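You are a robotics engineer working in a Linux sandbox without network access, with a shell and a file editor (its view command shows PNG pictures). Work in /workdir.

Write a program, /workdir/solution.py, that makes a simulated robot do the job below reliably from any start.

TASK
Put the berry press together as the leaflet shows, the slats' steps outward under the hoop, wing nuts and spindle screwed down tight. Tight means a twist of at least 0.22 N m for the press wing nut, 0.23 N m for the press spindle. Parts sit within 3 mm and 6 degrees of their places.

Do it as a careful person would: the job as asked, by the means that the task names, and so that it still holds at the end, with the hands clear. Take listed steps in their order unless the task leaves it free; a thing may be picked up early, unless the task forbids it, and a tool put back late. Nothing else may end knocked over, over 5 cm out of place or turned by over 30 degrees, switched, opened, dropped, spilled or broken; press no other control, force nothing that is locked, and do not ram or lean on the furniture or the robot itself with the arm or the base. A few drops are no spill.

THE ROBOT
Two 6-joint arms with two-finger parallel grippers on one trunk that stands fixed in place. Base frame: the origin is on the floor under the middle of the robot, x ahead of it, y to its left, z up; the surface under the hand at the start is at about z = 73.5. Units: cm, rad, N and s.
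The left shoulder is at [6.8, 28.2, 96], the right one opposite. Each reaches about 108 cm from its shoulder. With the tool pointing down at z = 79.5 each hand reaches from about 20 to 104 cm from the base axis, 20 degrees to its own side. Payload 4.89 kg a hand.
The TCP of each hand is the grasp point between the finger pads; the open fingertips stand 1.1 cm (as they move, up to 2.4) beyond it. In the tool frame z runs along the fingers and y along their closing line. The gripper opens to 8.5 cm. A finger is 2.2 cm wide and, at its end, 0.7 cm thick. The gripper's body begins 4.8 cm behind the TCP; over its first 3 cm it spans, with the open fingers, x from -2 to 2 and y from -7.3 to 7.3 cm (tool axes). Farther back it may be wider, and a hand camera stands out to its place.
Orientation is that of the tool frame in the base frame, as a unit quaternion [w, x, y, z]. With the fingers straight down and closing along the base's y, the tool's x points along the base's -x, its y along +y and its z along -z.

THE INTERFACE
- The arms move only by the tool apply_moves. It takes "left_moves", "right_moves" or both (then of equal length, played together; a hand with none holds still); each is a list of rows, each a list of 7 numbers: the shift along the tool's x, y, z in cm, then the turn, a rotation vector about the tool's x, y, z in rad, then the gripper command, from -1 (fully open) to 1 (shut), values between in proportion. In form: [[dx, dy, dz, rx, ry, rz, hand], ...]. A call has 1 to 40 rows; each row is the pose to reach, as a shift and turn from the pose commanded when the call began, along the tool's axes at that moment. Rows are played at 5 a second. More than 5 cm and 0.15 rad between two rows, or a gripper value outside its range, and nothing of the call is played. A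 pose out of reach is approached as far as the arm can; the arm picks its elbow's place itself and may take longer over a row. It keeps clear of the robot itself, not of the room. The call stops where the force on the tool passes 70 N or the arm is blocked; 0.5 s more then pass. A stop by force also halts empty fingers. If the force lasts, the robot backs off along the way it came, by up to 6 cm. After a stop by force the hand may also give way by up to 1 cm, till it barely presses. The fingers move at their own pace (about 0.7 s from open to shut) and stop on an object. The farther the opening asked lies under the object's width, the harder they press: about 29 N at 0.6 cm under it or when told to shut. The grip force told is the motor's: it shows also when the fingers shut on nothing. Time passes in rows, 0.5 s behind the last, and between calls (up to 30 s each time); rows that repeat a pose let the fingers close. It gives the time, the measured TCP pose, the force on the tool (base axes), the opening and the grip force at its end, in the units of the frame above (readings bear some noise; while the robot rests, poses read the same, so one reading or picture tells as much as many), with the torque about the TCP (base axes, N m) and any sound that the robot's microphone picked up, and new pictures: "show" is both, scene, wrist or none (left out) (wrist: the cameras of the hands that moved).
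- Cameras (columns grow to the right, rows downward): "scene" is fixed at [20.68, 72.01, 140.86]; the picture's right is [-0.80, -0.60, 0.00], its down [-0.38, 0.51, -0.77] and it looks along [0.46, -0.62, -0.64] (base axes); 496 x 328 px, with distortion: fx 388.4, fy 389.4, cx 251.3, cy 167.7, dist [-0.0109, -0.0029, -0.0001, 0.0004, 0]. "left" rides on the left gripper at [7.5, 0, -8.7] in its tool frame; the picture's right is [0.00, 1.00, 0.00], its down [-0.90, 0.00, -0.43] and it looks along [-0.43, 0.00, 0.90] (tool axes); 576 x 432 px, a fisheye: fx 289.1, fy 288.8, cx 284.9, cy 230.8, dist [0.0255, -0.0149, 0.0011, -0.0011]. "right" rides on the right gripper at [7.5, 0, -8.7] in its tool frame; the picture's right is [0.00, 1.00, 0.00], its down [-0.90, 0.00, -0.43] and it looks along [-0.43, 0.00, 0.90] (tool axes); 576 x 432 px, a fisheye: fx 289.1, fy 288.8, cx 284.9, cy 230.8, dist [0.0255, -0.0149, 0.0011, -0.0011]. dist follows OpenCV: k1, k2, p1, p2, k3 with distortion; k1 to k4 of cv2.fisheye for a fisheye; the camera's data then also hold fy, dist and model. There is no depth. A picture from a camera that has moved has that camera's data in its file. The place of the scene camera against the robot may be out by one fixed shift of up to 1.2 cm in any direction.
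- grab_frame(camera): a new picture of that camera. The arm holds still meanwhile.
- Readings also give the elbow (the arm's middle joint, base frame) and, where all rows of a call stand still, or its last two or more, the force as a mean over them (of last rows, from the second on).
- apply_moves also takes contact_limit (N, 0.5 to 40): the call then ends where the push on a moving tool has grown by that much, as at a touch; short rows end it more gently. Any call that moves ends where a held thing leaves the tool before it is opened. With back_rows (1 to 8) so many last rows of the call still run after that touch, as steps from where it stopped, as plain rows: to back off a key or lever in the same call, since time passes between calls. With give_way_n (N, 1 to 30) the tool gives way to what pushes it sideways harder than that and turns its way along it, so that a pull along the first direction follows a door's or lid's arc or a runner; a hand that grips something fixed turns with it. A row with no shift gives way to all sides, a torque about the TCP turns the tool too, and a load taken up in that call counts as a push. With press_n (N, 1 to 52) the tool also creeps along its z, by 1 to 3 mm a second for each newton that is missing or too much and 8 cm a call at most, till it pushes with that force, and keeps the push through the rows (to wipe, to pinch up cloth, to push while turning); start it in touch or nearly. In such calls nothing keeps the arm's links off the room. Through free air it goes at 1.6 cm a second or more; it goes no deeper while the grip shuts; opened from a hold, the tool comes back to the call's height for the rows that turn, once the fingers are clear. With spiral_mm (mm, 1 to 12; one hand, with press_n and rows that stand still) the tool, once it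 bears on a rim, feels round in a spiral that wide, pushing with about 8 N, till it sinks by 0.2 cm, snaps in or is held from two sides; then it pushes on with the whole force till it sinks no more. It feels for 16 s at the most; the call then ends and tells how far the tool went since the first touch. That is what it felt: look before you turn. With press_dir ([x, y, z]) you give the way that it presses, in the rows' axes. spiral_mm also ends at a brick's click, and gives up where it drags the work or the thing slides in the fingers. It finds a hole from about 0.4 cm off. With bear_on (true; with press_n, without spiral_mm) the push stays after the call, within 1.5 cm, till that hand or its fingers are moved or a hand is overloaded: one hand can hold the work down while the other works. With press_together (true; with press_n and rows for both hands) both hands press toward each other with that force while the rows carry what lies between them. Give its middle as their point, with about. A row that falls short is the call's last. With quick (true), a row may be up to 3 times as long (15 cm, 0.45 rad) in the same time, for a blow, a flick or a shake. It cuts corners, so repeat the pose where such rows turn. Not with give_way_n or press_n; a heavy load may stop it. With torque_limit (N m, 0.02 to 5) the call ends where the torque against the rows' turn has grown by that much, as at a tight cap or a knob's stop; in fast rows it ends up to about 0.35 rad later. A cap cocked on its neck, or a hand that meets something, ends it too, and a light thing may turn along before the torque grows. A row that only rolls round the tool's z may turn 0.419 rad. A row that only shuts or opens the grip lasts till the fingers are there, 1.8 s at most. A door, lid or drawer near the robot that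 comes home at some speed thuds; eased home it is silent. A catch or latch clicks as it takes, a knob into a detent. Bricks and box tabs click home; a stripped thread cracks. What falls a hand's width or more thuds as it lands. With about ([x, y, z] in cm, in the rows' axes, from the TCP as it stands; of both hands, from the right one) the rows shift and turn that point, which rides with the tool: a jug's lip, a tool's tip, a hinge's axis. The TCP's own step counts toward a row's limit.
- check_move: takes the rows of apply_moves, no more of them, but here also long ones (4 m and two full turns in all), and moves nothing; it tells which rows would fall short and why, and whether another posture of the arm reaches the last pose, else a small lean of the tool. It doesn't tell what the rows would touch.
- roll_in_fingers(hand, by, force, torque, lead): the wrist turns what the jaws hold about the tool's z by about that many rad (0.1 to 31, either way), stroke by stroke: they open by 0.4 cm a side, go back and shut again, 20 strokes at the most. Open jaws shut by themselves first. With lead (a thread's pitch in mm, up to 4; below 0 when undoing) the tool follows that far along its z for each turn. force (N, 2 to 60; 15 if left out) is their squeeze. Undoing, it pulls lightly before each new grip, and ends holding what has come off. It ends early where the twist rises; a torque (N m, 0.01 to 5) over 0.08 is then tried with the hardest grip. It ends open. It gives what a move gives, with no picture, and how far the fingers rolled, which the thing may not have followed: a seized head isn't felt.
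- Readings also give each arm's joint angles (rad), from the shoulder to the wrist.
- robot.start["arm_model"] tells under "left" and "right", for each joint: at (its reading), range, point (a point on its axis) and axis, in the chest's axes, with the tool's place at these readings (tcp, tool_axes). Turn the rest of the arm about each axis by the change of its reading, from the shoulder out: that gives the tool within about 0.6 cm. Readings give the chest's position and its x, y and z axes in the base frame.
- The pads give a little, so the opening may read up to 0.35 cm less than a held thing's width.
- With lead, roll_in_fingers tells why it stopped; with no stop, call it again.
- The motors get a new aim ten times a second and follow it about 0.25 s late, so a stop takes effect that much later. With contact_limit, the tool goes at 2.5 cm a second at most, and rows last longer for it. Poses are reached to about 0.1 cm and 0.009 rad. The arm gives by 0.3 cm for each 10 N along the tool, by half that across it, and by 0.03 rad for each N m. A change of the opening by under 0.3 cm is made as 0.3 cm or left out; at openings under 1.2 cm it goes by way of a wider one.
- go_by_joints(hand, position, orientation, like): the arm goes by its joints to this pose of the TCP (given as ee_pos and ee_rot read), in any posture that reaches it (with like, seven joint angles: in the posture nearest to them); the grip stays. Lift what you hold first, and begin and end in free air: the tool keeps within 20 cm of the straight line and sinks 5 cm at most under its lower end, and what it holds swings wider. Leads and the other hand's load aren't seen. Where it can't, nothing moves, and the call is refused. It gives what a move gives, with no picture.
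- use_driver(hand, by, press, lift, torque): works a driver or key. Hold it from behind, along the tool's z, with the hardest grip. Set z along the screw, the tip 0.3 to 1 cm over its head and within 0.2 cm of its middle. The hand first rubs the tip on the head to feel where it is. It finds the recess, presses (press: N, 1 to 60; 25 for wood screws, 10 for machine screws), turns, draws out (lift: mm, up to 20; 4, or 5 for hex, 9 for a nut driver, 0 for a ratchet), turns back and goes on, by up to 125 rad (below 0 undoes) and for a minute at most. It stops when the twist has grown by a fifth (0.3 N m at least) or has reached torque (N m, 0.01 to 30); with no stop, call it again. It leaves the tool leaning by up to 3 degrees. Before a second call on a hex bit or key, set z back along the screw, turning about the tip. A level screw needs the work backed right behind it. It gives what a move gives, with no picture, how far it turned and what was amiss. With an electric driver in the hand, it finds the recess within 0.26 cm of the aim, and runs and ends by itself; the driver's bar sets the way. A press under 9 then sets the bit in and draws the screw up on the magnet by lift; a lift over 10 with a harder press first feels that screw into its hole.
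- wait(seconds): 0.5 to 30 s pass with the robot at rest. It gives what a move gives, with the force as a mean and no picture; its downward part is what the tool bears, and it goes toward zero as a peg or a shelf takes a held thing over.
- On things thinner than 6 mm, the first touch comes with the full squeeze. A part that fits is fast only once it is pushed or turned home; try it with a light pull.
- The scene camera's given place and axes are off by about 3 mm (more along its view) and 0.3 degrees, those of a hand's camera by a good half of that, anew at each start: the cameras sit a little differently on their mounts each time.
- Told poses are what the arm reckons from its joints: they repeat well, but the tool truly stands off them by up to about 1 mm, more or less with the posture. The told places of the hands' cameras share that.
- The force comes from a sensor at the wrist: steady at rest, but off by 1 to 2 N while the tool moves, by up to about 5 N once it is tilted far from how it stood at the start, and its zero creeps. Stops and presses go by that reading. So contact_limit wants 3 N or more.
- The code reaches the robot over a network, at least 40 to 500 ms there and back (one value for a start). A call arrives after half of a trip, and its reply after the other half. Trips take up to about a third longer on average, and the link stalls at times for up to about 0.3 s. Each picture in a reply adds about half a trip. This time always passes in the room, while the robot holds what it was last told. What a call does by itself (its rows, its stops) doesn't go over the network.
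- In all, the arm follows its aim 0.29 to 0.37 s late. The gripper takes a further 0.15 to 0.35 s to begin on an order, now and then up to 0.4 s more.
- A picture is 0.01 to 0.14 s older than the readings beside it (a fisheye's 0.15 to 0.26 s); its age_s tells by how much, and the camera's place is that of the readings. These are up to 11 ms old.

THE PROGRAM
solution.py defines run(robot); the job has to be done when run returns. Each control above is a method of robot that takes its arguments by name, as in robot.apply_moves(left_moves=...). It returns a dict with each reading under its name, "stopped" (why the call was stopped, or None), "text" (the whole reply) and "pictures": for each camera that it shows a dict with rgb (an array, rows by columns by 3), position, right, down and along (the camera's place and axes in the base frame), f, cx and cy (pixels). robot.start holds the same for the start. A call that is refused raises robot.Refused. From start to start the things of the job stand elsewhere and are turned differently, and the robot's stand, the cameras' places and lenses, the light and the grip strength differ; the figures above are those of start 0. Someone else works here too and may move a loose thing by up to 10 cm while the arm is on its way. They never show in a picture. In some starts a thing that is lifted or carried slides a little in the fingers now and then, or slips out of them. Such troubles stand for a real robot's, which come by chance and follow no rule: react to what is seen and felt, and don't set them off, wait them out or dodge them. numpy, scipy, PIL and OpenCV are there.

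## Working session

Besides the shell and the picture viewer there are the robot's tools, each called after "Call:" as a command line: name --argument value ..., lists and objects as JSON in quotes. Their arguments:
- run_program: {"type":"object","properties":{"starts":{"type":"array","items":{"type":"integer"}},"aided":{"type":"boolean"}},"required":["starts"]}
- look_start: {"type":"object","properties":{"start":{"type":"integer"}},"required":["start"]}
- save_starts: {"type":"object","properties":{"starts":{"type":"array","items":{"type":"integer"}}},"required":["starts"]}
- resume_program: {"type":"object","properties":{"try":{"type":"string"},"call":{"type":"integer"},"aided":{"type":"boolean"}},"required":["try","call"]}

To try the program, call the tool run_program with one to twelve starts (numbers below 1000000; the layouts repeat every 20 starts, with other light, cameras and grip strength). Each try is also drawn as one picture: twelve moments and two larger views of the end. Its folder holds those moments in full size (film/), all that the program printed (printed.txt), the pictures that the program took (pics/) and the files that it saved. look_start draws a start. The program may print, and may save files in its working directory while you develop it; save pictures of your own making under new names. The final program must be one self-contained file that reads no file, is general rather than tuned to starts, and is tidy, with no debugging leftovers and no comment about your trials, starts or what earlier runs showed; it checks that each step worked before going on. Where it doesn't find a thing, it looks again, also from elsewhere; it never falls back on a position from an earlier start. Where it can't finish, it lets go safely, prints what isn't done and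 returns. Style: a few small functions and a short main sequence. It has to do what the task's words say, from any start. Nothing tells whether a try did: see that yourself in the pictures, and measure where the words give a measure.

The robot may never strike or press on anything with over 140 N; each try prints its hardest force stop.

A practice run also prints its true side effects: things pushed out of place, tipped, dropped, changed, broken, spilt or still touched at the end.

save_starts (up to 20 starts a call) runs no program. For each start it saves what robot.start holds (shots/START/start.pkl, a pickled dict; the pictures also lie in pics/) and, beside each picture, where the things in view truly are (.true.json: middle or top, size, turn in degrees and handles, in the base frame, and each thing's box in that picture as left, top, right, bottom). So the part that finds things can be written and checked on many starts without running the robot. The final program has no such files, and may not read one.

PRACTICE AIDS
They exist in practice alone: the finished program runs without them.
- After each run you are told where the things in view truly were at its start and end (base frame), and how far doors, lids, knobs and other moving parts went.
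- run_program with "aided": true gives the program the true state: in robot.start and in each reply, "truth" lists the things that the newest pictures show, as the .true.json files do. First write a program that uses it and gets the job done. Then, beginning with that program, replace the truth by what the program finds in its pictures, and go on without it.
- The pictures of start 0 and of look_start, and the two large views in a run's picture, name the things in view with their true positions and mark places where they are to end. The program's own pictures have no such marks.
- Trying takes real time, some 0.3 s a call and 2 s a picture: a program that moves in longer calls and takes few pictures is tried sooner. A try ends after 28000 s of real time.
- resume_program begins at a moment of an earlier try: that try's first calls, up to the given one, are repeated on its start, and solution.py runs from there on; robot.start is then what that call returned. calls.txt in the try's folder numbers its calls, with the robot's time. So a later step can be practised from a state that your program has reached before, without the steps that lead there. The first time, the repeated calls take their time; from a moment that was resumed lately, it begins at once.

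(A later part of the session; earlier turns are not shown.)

```bash
cd /workdir && cat src/h_place.py src/i_job.py; cat build.py
```

```text
# ---------------------------------------------------------------- placing

THREADED, LOOSE = [0.2, 0.2, 0.2, 0.01, 0.01, 0.3], [0.4, 0.4, 0.3, 0.05, 0.05, 0.05]


def is_started(bench, arm, place, depth):
    """Whether the held part is a hoop that is over the slats already, or a screw part that is on its thread."""
    part = arm.load.part
    miss = put(arm.tool @ arm.load.frame, part.shape.heart) - put(bench.base @ place, part.shape.heart)
    reach = 1.2 if part is HOOP else 0.4 if part.lead else 0
    return norm(miss[:2]) < reach and -1.5 < miss[2] < depth - 0.3


def line_up(bench, arm, place, least=0.2):
    """Brings the held part to a pose on the base, by sight; gives the tool's pose there."""
    bench.travel(arm, bench.raised(bench.base @ place @ inv(arm.load.frame), arm.load))
    for is_high in (True, False):
        view = arm.look()
        measure_load(bench, arm, view, least)
        if not bench.refresh_base([view], arm) and not is_high:
            raise Trouble("the base is not where it was")
        DBG('  miss', offset(arm.tool @ arm.load.frame, bench.base @ place), 'lag', offset(arm.aim, arm.tool))
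        goal = bench.base @ place @ inv(arm.load.frame)
        if is_high:
            arm.move(at_height(goal, max(arm.aim[2, 3], goal[2, 3] + 0.8)), goal, pace=3, settle=1)
    return goal


def lower(arm, seat, height, force):
    """Lets the load down to a height over its seat, slowly at the end; gives the height it got to."""
    goal = moved(seat, Z * height)
    near = moved(goal, Z * min(1.2, offset(goal, arm.aim)[2]))
    arm.play(arm.line(arm.aim, near, 0.45) + arm.line(near, goal, 0.13), contact_limit=force)
    DBG('  lowered', offset(seat @ arm.load.frame, arm.tool @ arm.load.frame), arm.force, arm.moment)
    return offset(seat, arm.tool)[2]


def enter(bench, arm, place, depth):
    """Starts the held part into its place; where it lands on the rim, it tries close beside, then lines
    up anew and tries farther out. Gives the tool's pose with the part seated."""
    rings = ((0.3, 6), (0.55, 10)) if arm.load.part is SPINDLE else ((0.09, 4), (0.16, 8), (0.25, 8))
    for attempt, (radius, count) in enumerate(rings):
        hover = line_up(bench, arm, moved(place, Z * (depth + 0.8)), SURE if attempt else 0.2)
        for sidestep in [np.zeros(3)] + [put(turn, Y * radius) for turn in around(count)]:
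            seat = moved(hover, (bench.base @ place)[:3, :3] @ sidestep - Z * (depth + 0.8))
            arm.move(moved(seat, Z * (depth + 0.5)))
            if lower(arm, seat, depth - 0.6, 4) < depth - 0.42:
                return seat
    raise Trouble(f"the {arm.load.part.name} does not go into its place")


def wiggle(arm, seat, radius):
    """Stirs and twists the held part a little, under a light push."""
    start = at_height(seat, arm.aim[2, 3]) @ arm.load.frame
    waves = radius * np.sin(np.outer(np.linspace(0, 2 * PI, 40), [2, 3, 5]))
    arm.play([moved(start, [x, y, 0], Z * yaw / 9) @ inv(arm.load.frame) for x, y, yaw in waves],
             press_n=4, press_dir=[-float(share) for share in arm.aim[2, :3]])


def insert(bench, arm, place, depth):
    seat = enter(bench, arm, place, depth)
    for radius in (0, 0.12, 0.2, 0.28):
        if radius:
            wiggle(arm, seat, radius)
        if any(lower(arm, seat, -0.35, force) < (min(1.5, depth / 2) if radius else 0.25) for force in (8, 10)):
            return
    raise Trouble(f"the {arm.load.part.name} does not go all the way down")


def work_hoop_down(bench, arm, place, depth):
    """Twists the hoop to and fro, letting it sink as far as it goes without force, and pushes it onto the steps."""
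    def tool_at(height, yaw=0.0):
        return moved(bench.base @ place, Z * height, Z * yaw) @ inv(arm.load.frame)

    height = 0.5 if is_started(bench, arm, place, depth) else depth + 0.1
    if height > depth:
        line_up(bench, arm, moved(place, Z * (depth + 1)))
    arm.move(tool_at(height), pace=0.2, settle=3)
    idle, firm = arm.force[2], 0
    for stroke in range(36):
        arm.move(tool_at(height, (0.11 if height > 0 else 0.06) * (-1) ** stroke), pace=0.4, settle=3)
        firm = firm + 1 if arm.force[2] - idle > 2.2 else 0
        DBG('  hoop', height, arm.force[2] - idle)
        if height < -0.35 or firm >= (3 if height < 0.1 else 6):
            break
        if not firm:
            height -= 0.15 if height > 0.2 else 0.07
    if height > 1:
        raise Trouble("the hoop does not go over the slats")
    arm.move(tool_at(height + 0.08), pace=0.25, settle=1)


def centre(bench, arm, place):
    """Shifts the held hoop or plunger on its seat till it shows in the middle of its play."""
    for _ in range(5):
        view = arm.look()
        bench.refresh_base([view], arm)
        if arm.load.part is HOOP:
            seen, _ = fit(HOOP.shape, arm.tool @ arm.load.frame, [view], LOOSE, bench.press(), retries=2)
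            DBG('  slid', offset(arm.tool @ arm.load.frame, seen), _)
            arm.load.frame = inv(arm.tool) @ seen
        miss = offset(bench.base @ place, arm.tool @ arm.load.frame)
        DBG('  centre', miss, arm.force)
        if norm(miss[:2]) < 0.07:
            return
        arm.move(moved(at_height(arm.aim, arm.tool[2, 3]), miss[:3] * [-0.8, -0.8, 0]), pace=0.15, settle=2, contact_limit=5)


def let_go(arm):
    arm.load = None
    arm.grip(arm.opening + 0.15 + LEAST_ROOM)
    arm.move(arm.aim @ pose(-Z * 4.5), pace=1.5, settle=1)


def check_place(bench, step, views):
    """Notes and tells whether the step's part shows in its place."""
    part, place, _ = STEPS[step]
    bench.fitted.pop(step, None)
    slack, leeway = THREADED if part.lead else LOOSE, 0.23 if part in (HOOP, PLUNGER) else 0.35
    frame, edges = likeliest(fit(part.shape, bench.base @ place @ pose(turn=Z * yaw), views, slack, bench.press(), retries=2)
                             for yaw in np.arange(0, PI, 0.3 if part.lead else PI))
    score = edges * colour_share(part, frame, views, bench.press())
    miss = put(frame, part.shape.heart) - put(bench.base @ place, part.shape.heart)
    DBG('  placed', step, part.name, miss, np.degrees(lean_of(frame)), score, colour_share(part, frame, views, bench.press()))
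    shows = edges > 0.42 and score > {HOOP: 0.15, PLUNGER: 0.48}.get(part, 0.33)
    if shows and norm(miss[:2]) < leeway and abs(miss[2]) < 0.45 and lean_of(frame) < 0.09:
        bench.fitted[step] = inv(bench.base) @ frame if part.lead else place
    return step in bench.fitted


# ---------------------------------------------------------------- screwing

TIGHT = 0.34


def tighten(arm, idle):
    """Turns on in small steps; tells whether the twist has reached the aim."""
    while arm.roll(arm.aim) > -2.85:
        arm.twist(0.05)
        twist = arm.moment[2] - idle
        DBG('  twist', twist, arm.roll(arm.tool), arm.opening)
        if twist > TIGHT:
            return True
    return False


def regrip(arm, part, axis, height):
    """Opens wide, takes the wrist half a turn back, and grips the part on its thread again."""
    hold, width, _ = part.holds[0]
    arm.load = None
    arm.grip(2 * norm(part.shape.points[:, :2]).max() + 1.1)
    arm.move(arm.rolled(axis + Z * (height + hold[2, 3]), -Z, arm.roll(arm.aim)))
    arm.twist(-PI)
    arm.trim()
    idle = arm.force, arm.moment[2]
    arm.grip(0)
    if abs(arm.opening + 0.1 - width) > 0.4:
        raise Trouble(f"the fingers missed the {part.name}")
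    return idle


def take_off(arm, part, idle):
    """Pulls lightly at the gripped part; unless its thread holds it, it is the load again."""
    start = arm.aim
    if arm.move(moved(start, Z * 0.8), pace=0.2, settle=3, contact_limit=3) or arm.force[2] - idle[2] < -2:
        arm.move(start, pace=0.2, contact_limit=3)
    else:
        arm.load = Thing(part, inv(part.holds[0][0]))


def screw_down(bench, arm, place, depth):
    """Sets the held part on its thread and turns it, half a turn at a time, till it is tight."""
    part, axis = arm.load.part, (bench.base @ place)[:3, 3]
    if is_started(bench, arm, place, depth):
        held = arm.aim @ arm.load.frame
        seat = pose(axis, Z * yaw_of(held)) @ inv(arm.load.frame)
        DBG('  straighten', offset(held, seat @ arm.load.frame))
        arm.move(moved(seat, Z * (held[2, 3] - axis[2])), pace=0.2, settle=1)
    else:
        wound = arm.rolled(axis, -Z, 2.7) @ arm.load.frame
        seat = enter(bench, arm, pose(place[:3, 3], Z * (yaw_of(wound) - yaw_of(bench.base))), depth)
    idle_force, idle_twist, axis = arm.force, arm.moment[2], (seat @ arm.load.frame)[:3, 3]
    lower(arm, seat, 0, 4)
    arm.twist(arm.roll(arm.aim) + PI / 2, pace=0.145, axis=axis, press_n=4, torque_limit=0.15)
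    height = offset(seat, arm.tool)[2]
    for _ in range(int(2 * height / part.lead) + 8):
        DBG('  stroke', height, arm.tool[2, 3] - seat[2, 3], arm.force - idle_force, arm.moment, arm.opening)
        axis = axis + (arm.force - idle_force) * [0.007, 0.007, 0]
        idle_force, idle_twist = regrip(arm, part, axis, height)
        height = max(0.1, height - part.lead / 2)
        pace = 0.4 if height > 0.22 + part.lead / 2 else 0.145
        stop = arm.twist(arm.roll(arm.aim) + PI / 2, part.lead / 2, pace, torque_limit=0.12)
        if stop and tighten(arm, idle_twist):
            return
    take_off(arm, part, idle_force)
    raise Trouble(f"the {part.name} does not get tight")


# ---------------------------------------------------------------- the job

def stopovers(bench, part, attitudes, but=None):
    """Free places on the mat before the base where the part can be put down, turned like one of the attitudes."""
    frames = []
    for attitude in attitudes:
        rest = moved(attitude, -put(attitude, part.shape.heart))
        rest = moved(rest, -Z * put(rest, part.shape.points)[:, 2].min())
        frames += [pose([x, y, 0]) @ turn @ rest for x, y in ((-16.5, -10), (-15, 0), (-16.5, 10)) for turn in around(8)]
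    return [bench.mat @ frame for frame in frames if put(frame, part.shape.points)[:, 0].min() > -21
            and gap_to(bench.bodies(but), put(bench.mat @ frame, part.shape.points[::5])) > 1]


def standing_places(bench, part, but=None):
    """Where the part can be stood up: the spindle loosely in the beam, the others on the mat.
    The squat ones also right themselves from a lean."""
    if part is SPINDLE:
        return [bench.base @ pose(Z * 12.5) @ turn for turn in around(16)]
    leans = {NUT: both_ways(X * 0.65), PLUNGER: both_ways(Y * 0.5)}.get(part, [])
    return stopovers(bench, part, [np.eye(4)] + [pose(turn=lean) for lean in leans], but)


def lying_places(bench, part, frame, but=None):
    """Where the part can be laid in the open, with its head away from the press: a wing nut or the spindle
    on its side, the others turned as they are."""
    attitudes = part.alike(part.falls[0]) if part.lead else [frame]
    return [place for place in stopovers(bench, part, attitudes, but) if place[0, 2] < 0.15]


def set_down(bench, arm, lying_cost=30):
    """Puts the held part down, standing unless that is so much more awkward than lying."""
    load, part, bodies = arm.load, arm.load.part, bench.bodies()
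    cost, target = best_target(bench, arm, load, arm.opening, standing_places(bench, part), bodies)
    if cost > lying_cost:
        other, flat = best_target(bench, arm, load, arm.opening, lying_places(bench, part, arm.tool @ load.frame), bodies)
        cost, target = cheapest([(cost, target), (other + lying_cost, flat)])
    DBG('set down', part.name, cost, target)
    if cost == np.inf:
        raise Trouble(f"there is no room to put the {part.name} down")
    seat = target @ inv(load.frame)
    if target[2, 3] > bench.base[2, 3] + 10:
        seat = enter(bench, arm, inv(bench.base) @ target, 2.8)
    else:
        bench.travel(arm, moved(seat, Z * 2))
    any(lower(arm, seat, -1, force) < 0.3 for force in (3, 4))
    frame = arm.tool @ load.frame
    bench.loose.append(Thing(part, frame if lean_of(frame) > 0.7 else pose(target[:3, 3], Z * yaw_of(frame))))
    let_go(arm)


def free_courses(bench, thing):
    """Ways to push a lying thing, along its own axes or the mat's: how cramped it then lies, a frame just
    behind it with x along the way, and the distance."""
    points, heart = (put(thing.frame, local) for local in (thing.part.shape.points, thing.part.shape.heart))
    for yaw in (np.arctan2(thing.frame[1, 2], thing.frame[0, 2]), yaw_of(bench.mat)):
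        for course in (pose([*heart[:2], points[:, 2].min()], Z * yaw) @ turn for turn in around(4)):
            way = course[:3, 0]
            behind = course @ pose([((points - heart) @ way).min() - 2, 0, -0.4])
            repeats = sum(norm(offset(behind, tried)[:2]) < 3 for tried in bench.failed_grips)
            for distance in np.arange(1.5, 13, 1.5):
                gap = gap_to(bench.bodies(thing) + bench.stands, points + way * distance)
                x, y, _ = put(inv(bench.mat), heart + way * distance)
                if gap < -0.3 or x < -17:
                    break
                if distance > 4:
                    yield 6 * repeats + 0.3 * np.hypot(x + 15, abs(y) - 16) - min(gap, 4), behind, distance


def plan_shove(bench, thing):
    """The best way to push a lying thing toward the open with the shut fingers:
    (cost, arm, the tool's first pose, its shift)."""
    bodies = bench.bodies(thing)
    for cramp, behind, distance in sorted(free_courses(bench, thing), key=lambda course: course[0]):
        tools = [behind @ pose(turn=X * lean) @ pose(Z * (3.2 + abs(lean))) @ turn @ DOWN
                 for lean in (0, *both_ways(0.2, 0.4)) for turn in around(8)]
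        shift = behind[:3, 0] * distance
        cost, arm, tool = cheapest((max(bench.pose_cost(arm, moved(tool, shift * share), 0, None, bodies)
                                        for share in np.linspace(0, 1, 5)), arm, tool)
                                   for tool in tools for arm in bench.arms)
        if cost < 10:
            return cramp + cost, arm, tool, shift
    return np.inf, None


def shove(bench, things):
    """Pushes one of the lying things into the open; tells whether there was a way to."""
    cost, *plan = cheapest(plan_shove(bench, thing) for thing in things if lean_of(thing.frame) > 1)
    DBG('SHOVE', cost, *plan[1:])
    if cost < np.inf:
        arm, tool, shift = plan
        bench.failed_grips.append(tool)
        arm.width = 0
        bench.travel(arm, moved(tool, Z * 4))
        arm.move(tool, moved(tool, shift), pace=0.4, contact_limit=5)
        arm.move(moved(arm.aim, Z * 4 - 0.05 * shift), pace=1)
    return cost < np.inf


def plan_fetch(bench, part, place):
    """Plans to take a part straight to its place, else to stand it up first, else to shift it into the open.
    Gives the plan, and whether it leads to the place."""
    things = [thing for thing in bench.loose if thing.part is part]
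    if not things:
        raise Trouble(f"no {part.name} was found")
    direct = plan_carry(bench, things, part.holds, [bench.base @ place @ turn for turn in around(4 if part.lead else part.turns)])
    plan, holds = direct, [*part.holds, *part.spare_holds]
    for thing in things:
        if plan[0] > 10:
            plan = cheapest([plan, plan_carry(bench, [thing], holds, standing_places(bench, part, thing), 8)])
        if plan[0] > 25:
            plan = cheapest([plan, plan_carry(bench, [thing], holds, lying_places(bench, part, thing.frame, thing), 20)])
    DBG('PLAN', part.name, plan[0], plan is direct, plan[1] and plan[1].side, *plan[4:])
    if plan[0] > 40 and shove(bench, things):
        raise Trouble(f"the {part.name} had to be pushed into the open")
    if plan[0] > 70:
        raise Trouble(f"no hand gets at the {part.name}")
    return plan[1:], plan is direct


def fetch(bench, part, place, depth):
    """Gets a part into a hand that can fit it; gives that arm."""
    for _ in range(6):
        (arm, thing, frame, hold, width), is_direct = plan_fetch(bench, part, place)
        if sight(bench, arm, thing, frame, hold, width):
            grasp(bench, arm, thing, hold, width)
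            if not (is_direct and is_started(bench, arm, place, depth)):
                lift(bench, arm)
            if is_direct:
                return arm
            set_down(bench, arm)
    raise Trouble(f"no hand gets a good hold of the {part.name}")


def do_step(bench, step):
    part, place, depth = STEPS[step]
    arm = fetch(bench, part, place, depth)
    bench.begun.add(step)
    if part.lead:
        screw_down(bench, arm, place, depth)
    else:
        target = best_target(bench, arm, arm.load, arm.opening, part.alike(bench.base @ place), bench.bodies())[1]
        if is_started(bench, arm, place, depth):
            target = min(part.alike(target), key=lambda frame: norm(offset(frame, arm.tool @ arm.load.frame)))
        target = inv(bench.base) @ target
        (work_hoop_down if part is HOOP else insert)(bench, arm, target, depth)
        if part in (HOOP, PLUNGER):
            centre(bench, arm, target)
    let_go(arm)
    bench.fitted[step], views = place, [arm.look()]
    bench.refresh_base(views, arm)
    if not (check_place(bench, step, views) or check_place(bench, step, bench.changes(bench.view_press()))):
        bench.begun.remove(step)
        raise Trouble(f"the {part.name} does not sit in its place")


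def free_hands(bench):
    for arm in bench.arms:
        if arm.load:
            set_down(bench, arm, -20 if arm.load.part is SPINDLE else 30)
        elif arm.width == 0:
            let_go(arm)


def get_bearings(bench):
    bench.find_base()
    for arm in bench.arms:
        bench.calibrate(arm)
    bench.mat = bench.base
    bench.first_areas = [bench.view_press(), *bench.view_mat()]
    bench.survey(bench.first_areas)
    bench.stands = [(STANDS[thing.part], thing.frame) for thing in bench.loose if thing.part in STANDS]
    bench.stands.append((LEAFLET, bench.find_leaflet(bench.first_areas[0][0])))
    DBG('leaflet', inv(bench.base) @ bench.stands[-1][1])


def take_stock(bench):
    """After a trouble: sees anew what sits on the press, and where the other parts lie."""
    free_hands(bench)
    press = bench.view_press()
    views, suspects = bench.changes(press), [STEPS[bench.open_steps()[0]][0]]
    if suspects == [HOOP] and likeliest(bench.perched(HOOP, views))[1] < 0.15:
        suspects.append(SLAT)
    for step in sorted(bench.begun):
        if STEPS[step][0] in [HOOP, *suspects] and not STEPS[step][0].lead:
            check_place(bench, step, views)
    if bench.open_steps():
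        bench.survey([press, *bench.view_mat()])


def run(robot):
    bench, tally = Bench(robot), []
    while bench.open_steps() and len(tally) < 20 and tally.count(len(bench.fitted)) < 8 and bench.vain_searches < 4:
        try:
            take_stock(bench) if bench.first_areas else get_bearings(bench)
            for step in bench.open_steps():
                do_step(bench, step)
            check_place(bench, HOOP_STEP, bench.changes(bench.view_press()))
        except (Trouble, robot.Refused) as trouble:
            print(f"Trouble: {trouble}")
            DBG('TROUBLE', trouble)
        tally.append(len(bench.fitted))
    try:
        free_hands(bench)
        for arm in bench.arms:
            bench.park(arm)
    except (Trouble, robot.Refused) as trouble:
        print(f"Trouble: {trouble}")
    missing = [STEPS[step][0].name for step in bench.open_steps()]
    print(f"Not fitted: {', '.join(missing)}." if missing else "The press is put together.")
import sys,glob
mode=sys.argv[1]
s=''.join(open(f).read() for f in sorted(glob.glob('/workdir/src/[a-z]_*.py')))
if mode=='final':
    s=''.join(l for l in s.splitlines(True) if not l.strip().startswith('DBG(')).rstrip()+'\n'
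else:
    s+=open('/workdir/src/debug.py').read()
    for f in sys.argv[2:]: s+=open(f).read()
compile(s,'solution.py','exec')
open('/workdir/solution.py','w').write(s); print(len(s.splitlines()),'lines')
```

```bash
cd /workdir && python3 build.py dev && rm -rf /tmp/src_052 && cp -r src /tmp/src_052 && cat src/debug.py | head -70; cat sum.py; cat fin.py; df -h /workdir | tail -1
```

```text
1528 lines

import pickle, time, traceback
np.set_printoptions(precision=2, suppress=True, linewidth=220)
_LOG, _VIEWS, _STATES, _N = [], [], {}, {'calls': 0, 't': 0, 'truth': None, 'bench': None}
def _fmt(x):
    if isinstance(x, np.ndarray) and x.shape == (4, 4):
        return f"{x[:3,3].round(2)}r{np.degrees(Rotation.from_matrix(x[:3,:3]).as_euler('ZYX')).round(1)}"
    if isinstance(x, np.ndarray) and x.shape == (6,): return f"{x[:3].round(2)}d{np.degrees(x[3:]).round(1)}"
    if isinstance(x, (float, np.floating)): return f"{x:.2f}"
    return str(x)
def DBG(*a):
    line = f"c{_N['calls']} v{len(_VIEWS)-1} " + ' '.join(' '.join(map(_fmt, a)).split()).replace('[ ', '[').replace(' ]', ']')
    open('log.txt', 'a').write(line + '\n')
def _state(b):
    names = {v: k for k, v in globals().items() if isinstance(v, Part)}
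    return dict(base=b.base.tolist(), mat=None if b.mat is None else b.mat.tolist(), fitted={k: f.tolist() for k, f in b.fitted.items()},
                stands=[('SLAT' if s is STANDS[SLAT] else 'LEAFLET' if s is LEAFLET else 'PILLAR', f.tolist()) for s, f in b.stands], loose=[(names[t.part], t.frame.tolist()) for t in b.loose],
                arms=[dict(mount=a.mount.tolist(), width=a.width, aim=a.aim.tolist(), load=a.load and (names[a.load.part], a.load.frame.tolist())) for a in b.arms])
def _restore(b, s):
    b.base = np.array(s['base']); b.mat = np.array(s.get('mat') or s['base'])
    b.fitted = {k: np.array(f) for k, f in (s['fitted'].items() if isinstance(s['fitted'], dict) else enumerate(f for _, f in s['fitted']))}
    b.stands = [(STANDS.get(globals()[n], LEAFLET), np.array(f)) for n, f in s.get('stands', [])]
    b.loose = [Thing(globals()[n], np.array(f)) for n, f in s['loose']]
    for a, d in zip(b.arms, s['arms']):
        a.mount[:] = d['mount']; a.width = d['width']; a.aim = np.array(d['aim'])
        a.load = d['load'] and Thing(globals()[d['load'][0]], np.array(d['load'][1]))
class _Spy:
    def __init__(s, robot): s._r = robot; s.start = robot.start; s.Refused = robot.Refused
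    def __getattr__(s, name):
        def call(**kw):
            b = _N['bench']
            if b is not None and getattr(b, 'base', None) is not None: _STATES[_N['calls']] = _state(b)
            r = getattr(s._r, name)(**kw)
            _N['calls'] += 1
            if r.get('truth'): _N['truth'] = r['truth']
            if name != 'grab_frame':
                extra = [l for l in r['text'].splitlines() if not l.startswith(('t:', 'left_', 'right_', 'chest', 'left joints', 'right joints')) and 'changed by as much as was asked' not in l]
                if extra: DBG('TEXT', extra)
                side = 'left' if 'left_moves' in kw or kw.get('hand') == 'left' else 'right'
                open('calls_log.txt', 'a').write(f"c{_N['calls']} t{r.get('t')} {name} {side} n{len(kw.get(side+'_moves', []))} { {k: v for k, v in kw.items() if 'moves' not in k} } p{r.get(side+'_ee_pos')} q{r.get(side+'_joint angles', [0])[-1]} f{r.get(side+'_contact_force')} m{r.get(side+'_moment')} o{r.get(side+'_opening')} g{r.get(side+'_finger_force')} {(r.get('stopped') or '')[:70]}\n")
            return r
        return call
_look = Arm.look
def _look2(self):
    v = _look(self)
    _VIEWS.append(dict(side=self.side, told=v.told, tool=v.tool, opening=self.opening, mount=self.mount, call=_N['calls'], truth=_N['truth']))
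    return v
Arm.look = _look2
_init = Bench.__init__
def _init2(self, robot): _N['bench'] = self; _init(self, robot)
Bench.__init__ = _init2
_main = run
def run(robot):
    t = time.time(); c = time.process_time()
    try: _main(_Spy(robot))
    except Exception: DBG('CRASH', traceback.format_exc()); raise
    finally:
        DBG('END real', time.time() - t, 'cpu', time.process_time() - c)
        if _N['bench'] is not None and getattr(_N['bench'], 'base', None) is not None: _STATES[_N['calls']] = _state(_N['bench'])
        pickle.dump(dict(views=_VIEWS, states=_STATES), open('dbg.pkl', 'wb'))
"""python3 sum.py 037 : one line per try"""
import sys,glob,re
for d in sorted(glob.glob(f'/workdir/runs/{sys.argv[1]}_*')):
    L=open(d+'/log.txt').read().splitlines()
    print(d.split('/')[-1],L[-1][:50],'|','; '.join(re.sub(r' v\d+ TROUBLE( the)?','',l)[:60] for l in L if 'TROUBLE' in l or 'CRASH' in l))
"""python3 fin.py 046 : last true misses (aided runs)"""
import sys,glob,pickle,numpy as np
np.set_printoptions(precision=2,suppress=True)
for d in sorted(glob.glob(f'/workdir/runs/{sys.argv[1]}_*')):
    V=pickle.load(open(d+'/dbg.pkl','rb'))['views']; last={}
    for v in V:
        for t in v['truth'] or []: last[t['name']]=t
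    if len(sys.argv)>2: print(last['berry press base'])
    b=last['berry press base']; key=[k for k in b if 'mid' in k or 'cent' in k or 'pos' in k][0]; tk=[k for k in b if 'turn' in k or 'yaw' in k][0]
    a=np.radians(b[tk]+90); o=np.array(b[key][:2])+1.09*np.array([np.cos(a),np.sin(a)])
    print(d[-11:],*[f"{n.split()[-1]} {np.array(last[n][key][:2])-o} z{last[n][key][2]}" for n in ('basket hoop','pressing plunger','press beam','press spindle') if n in last])
/dev/vda        252G  5.0G   77G   7% /
```

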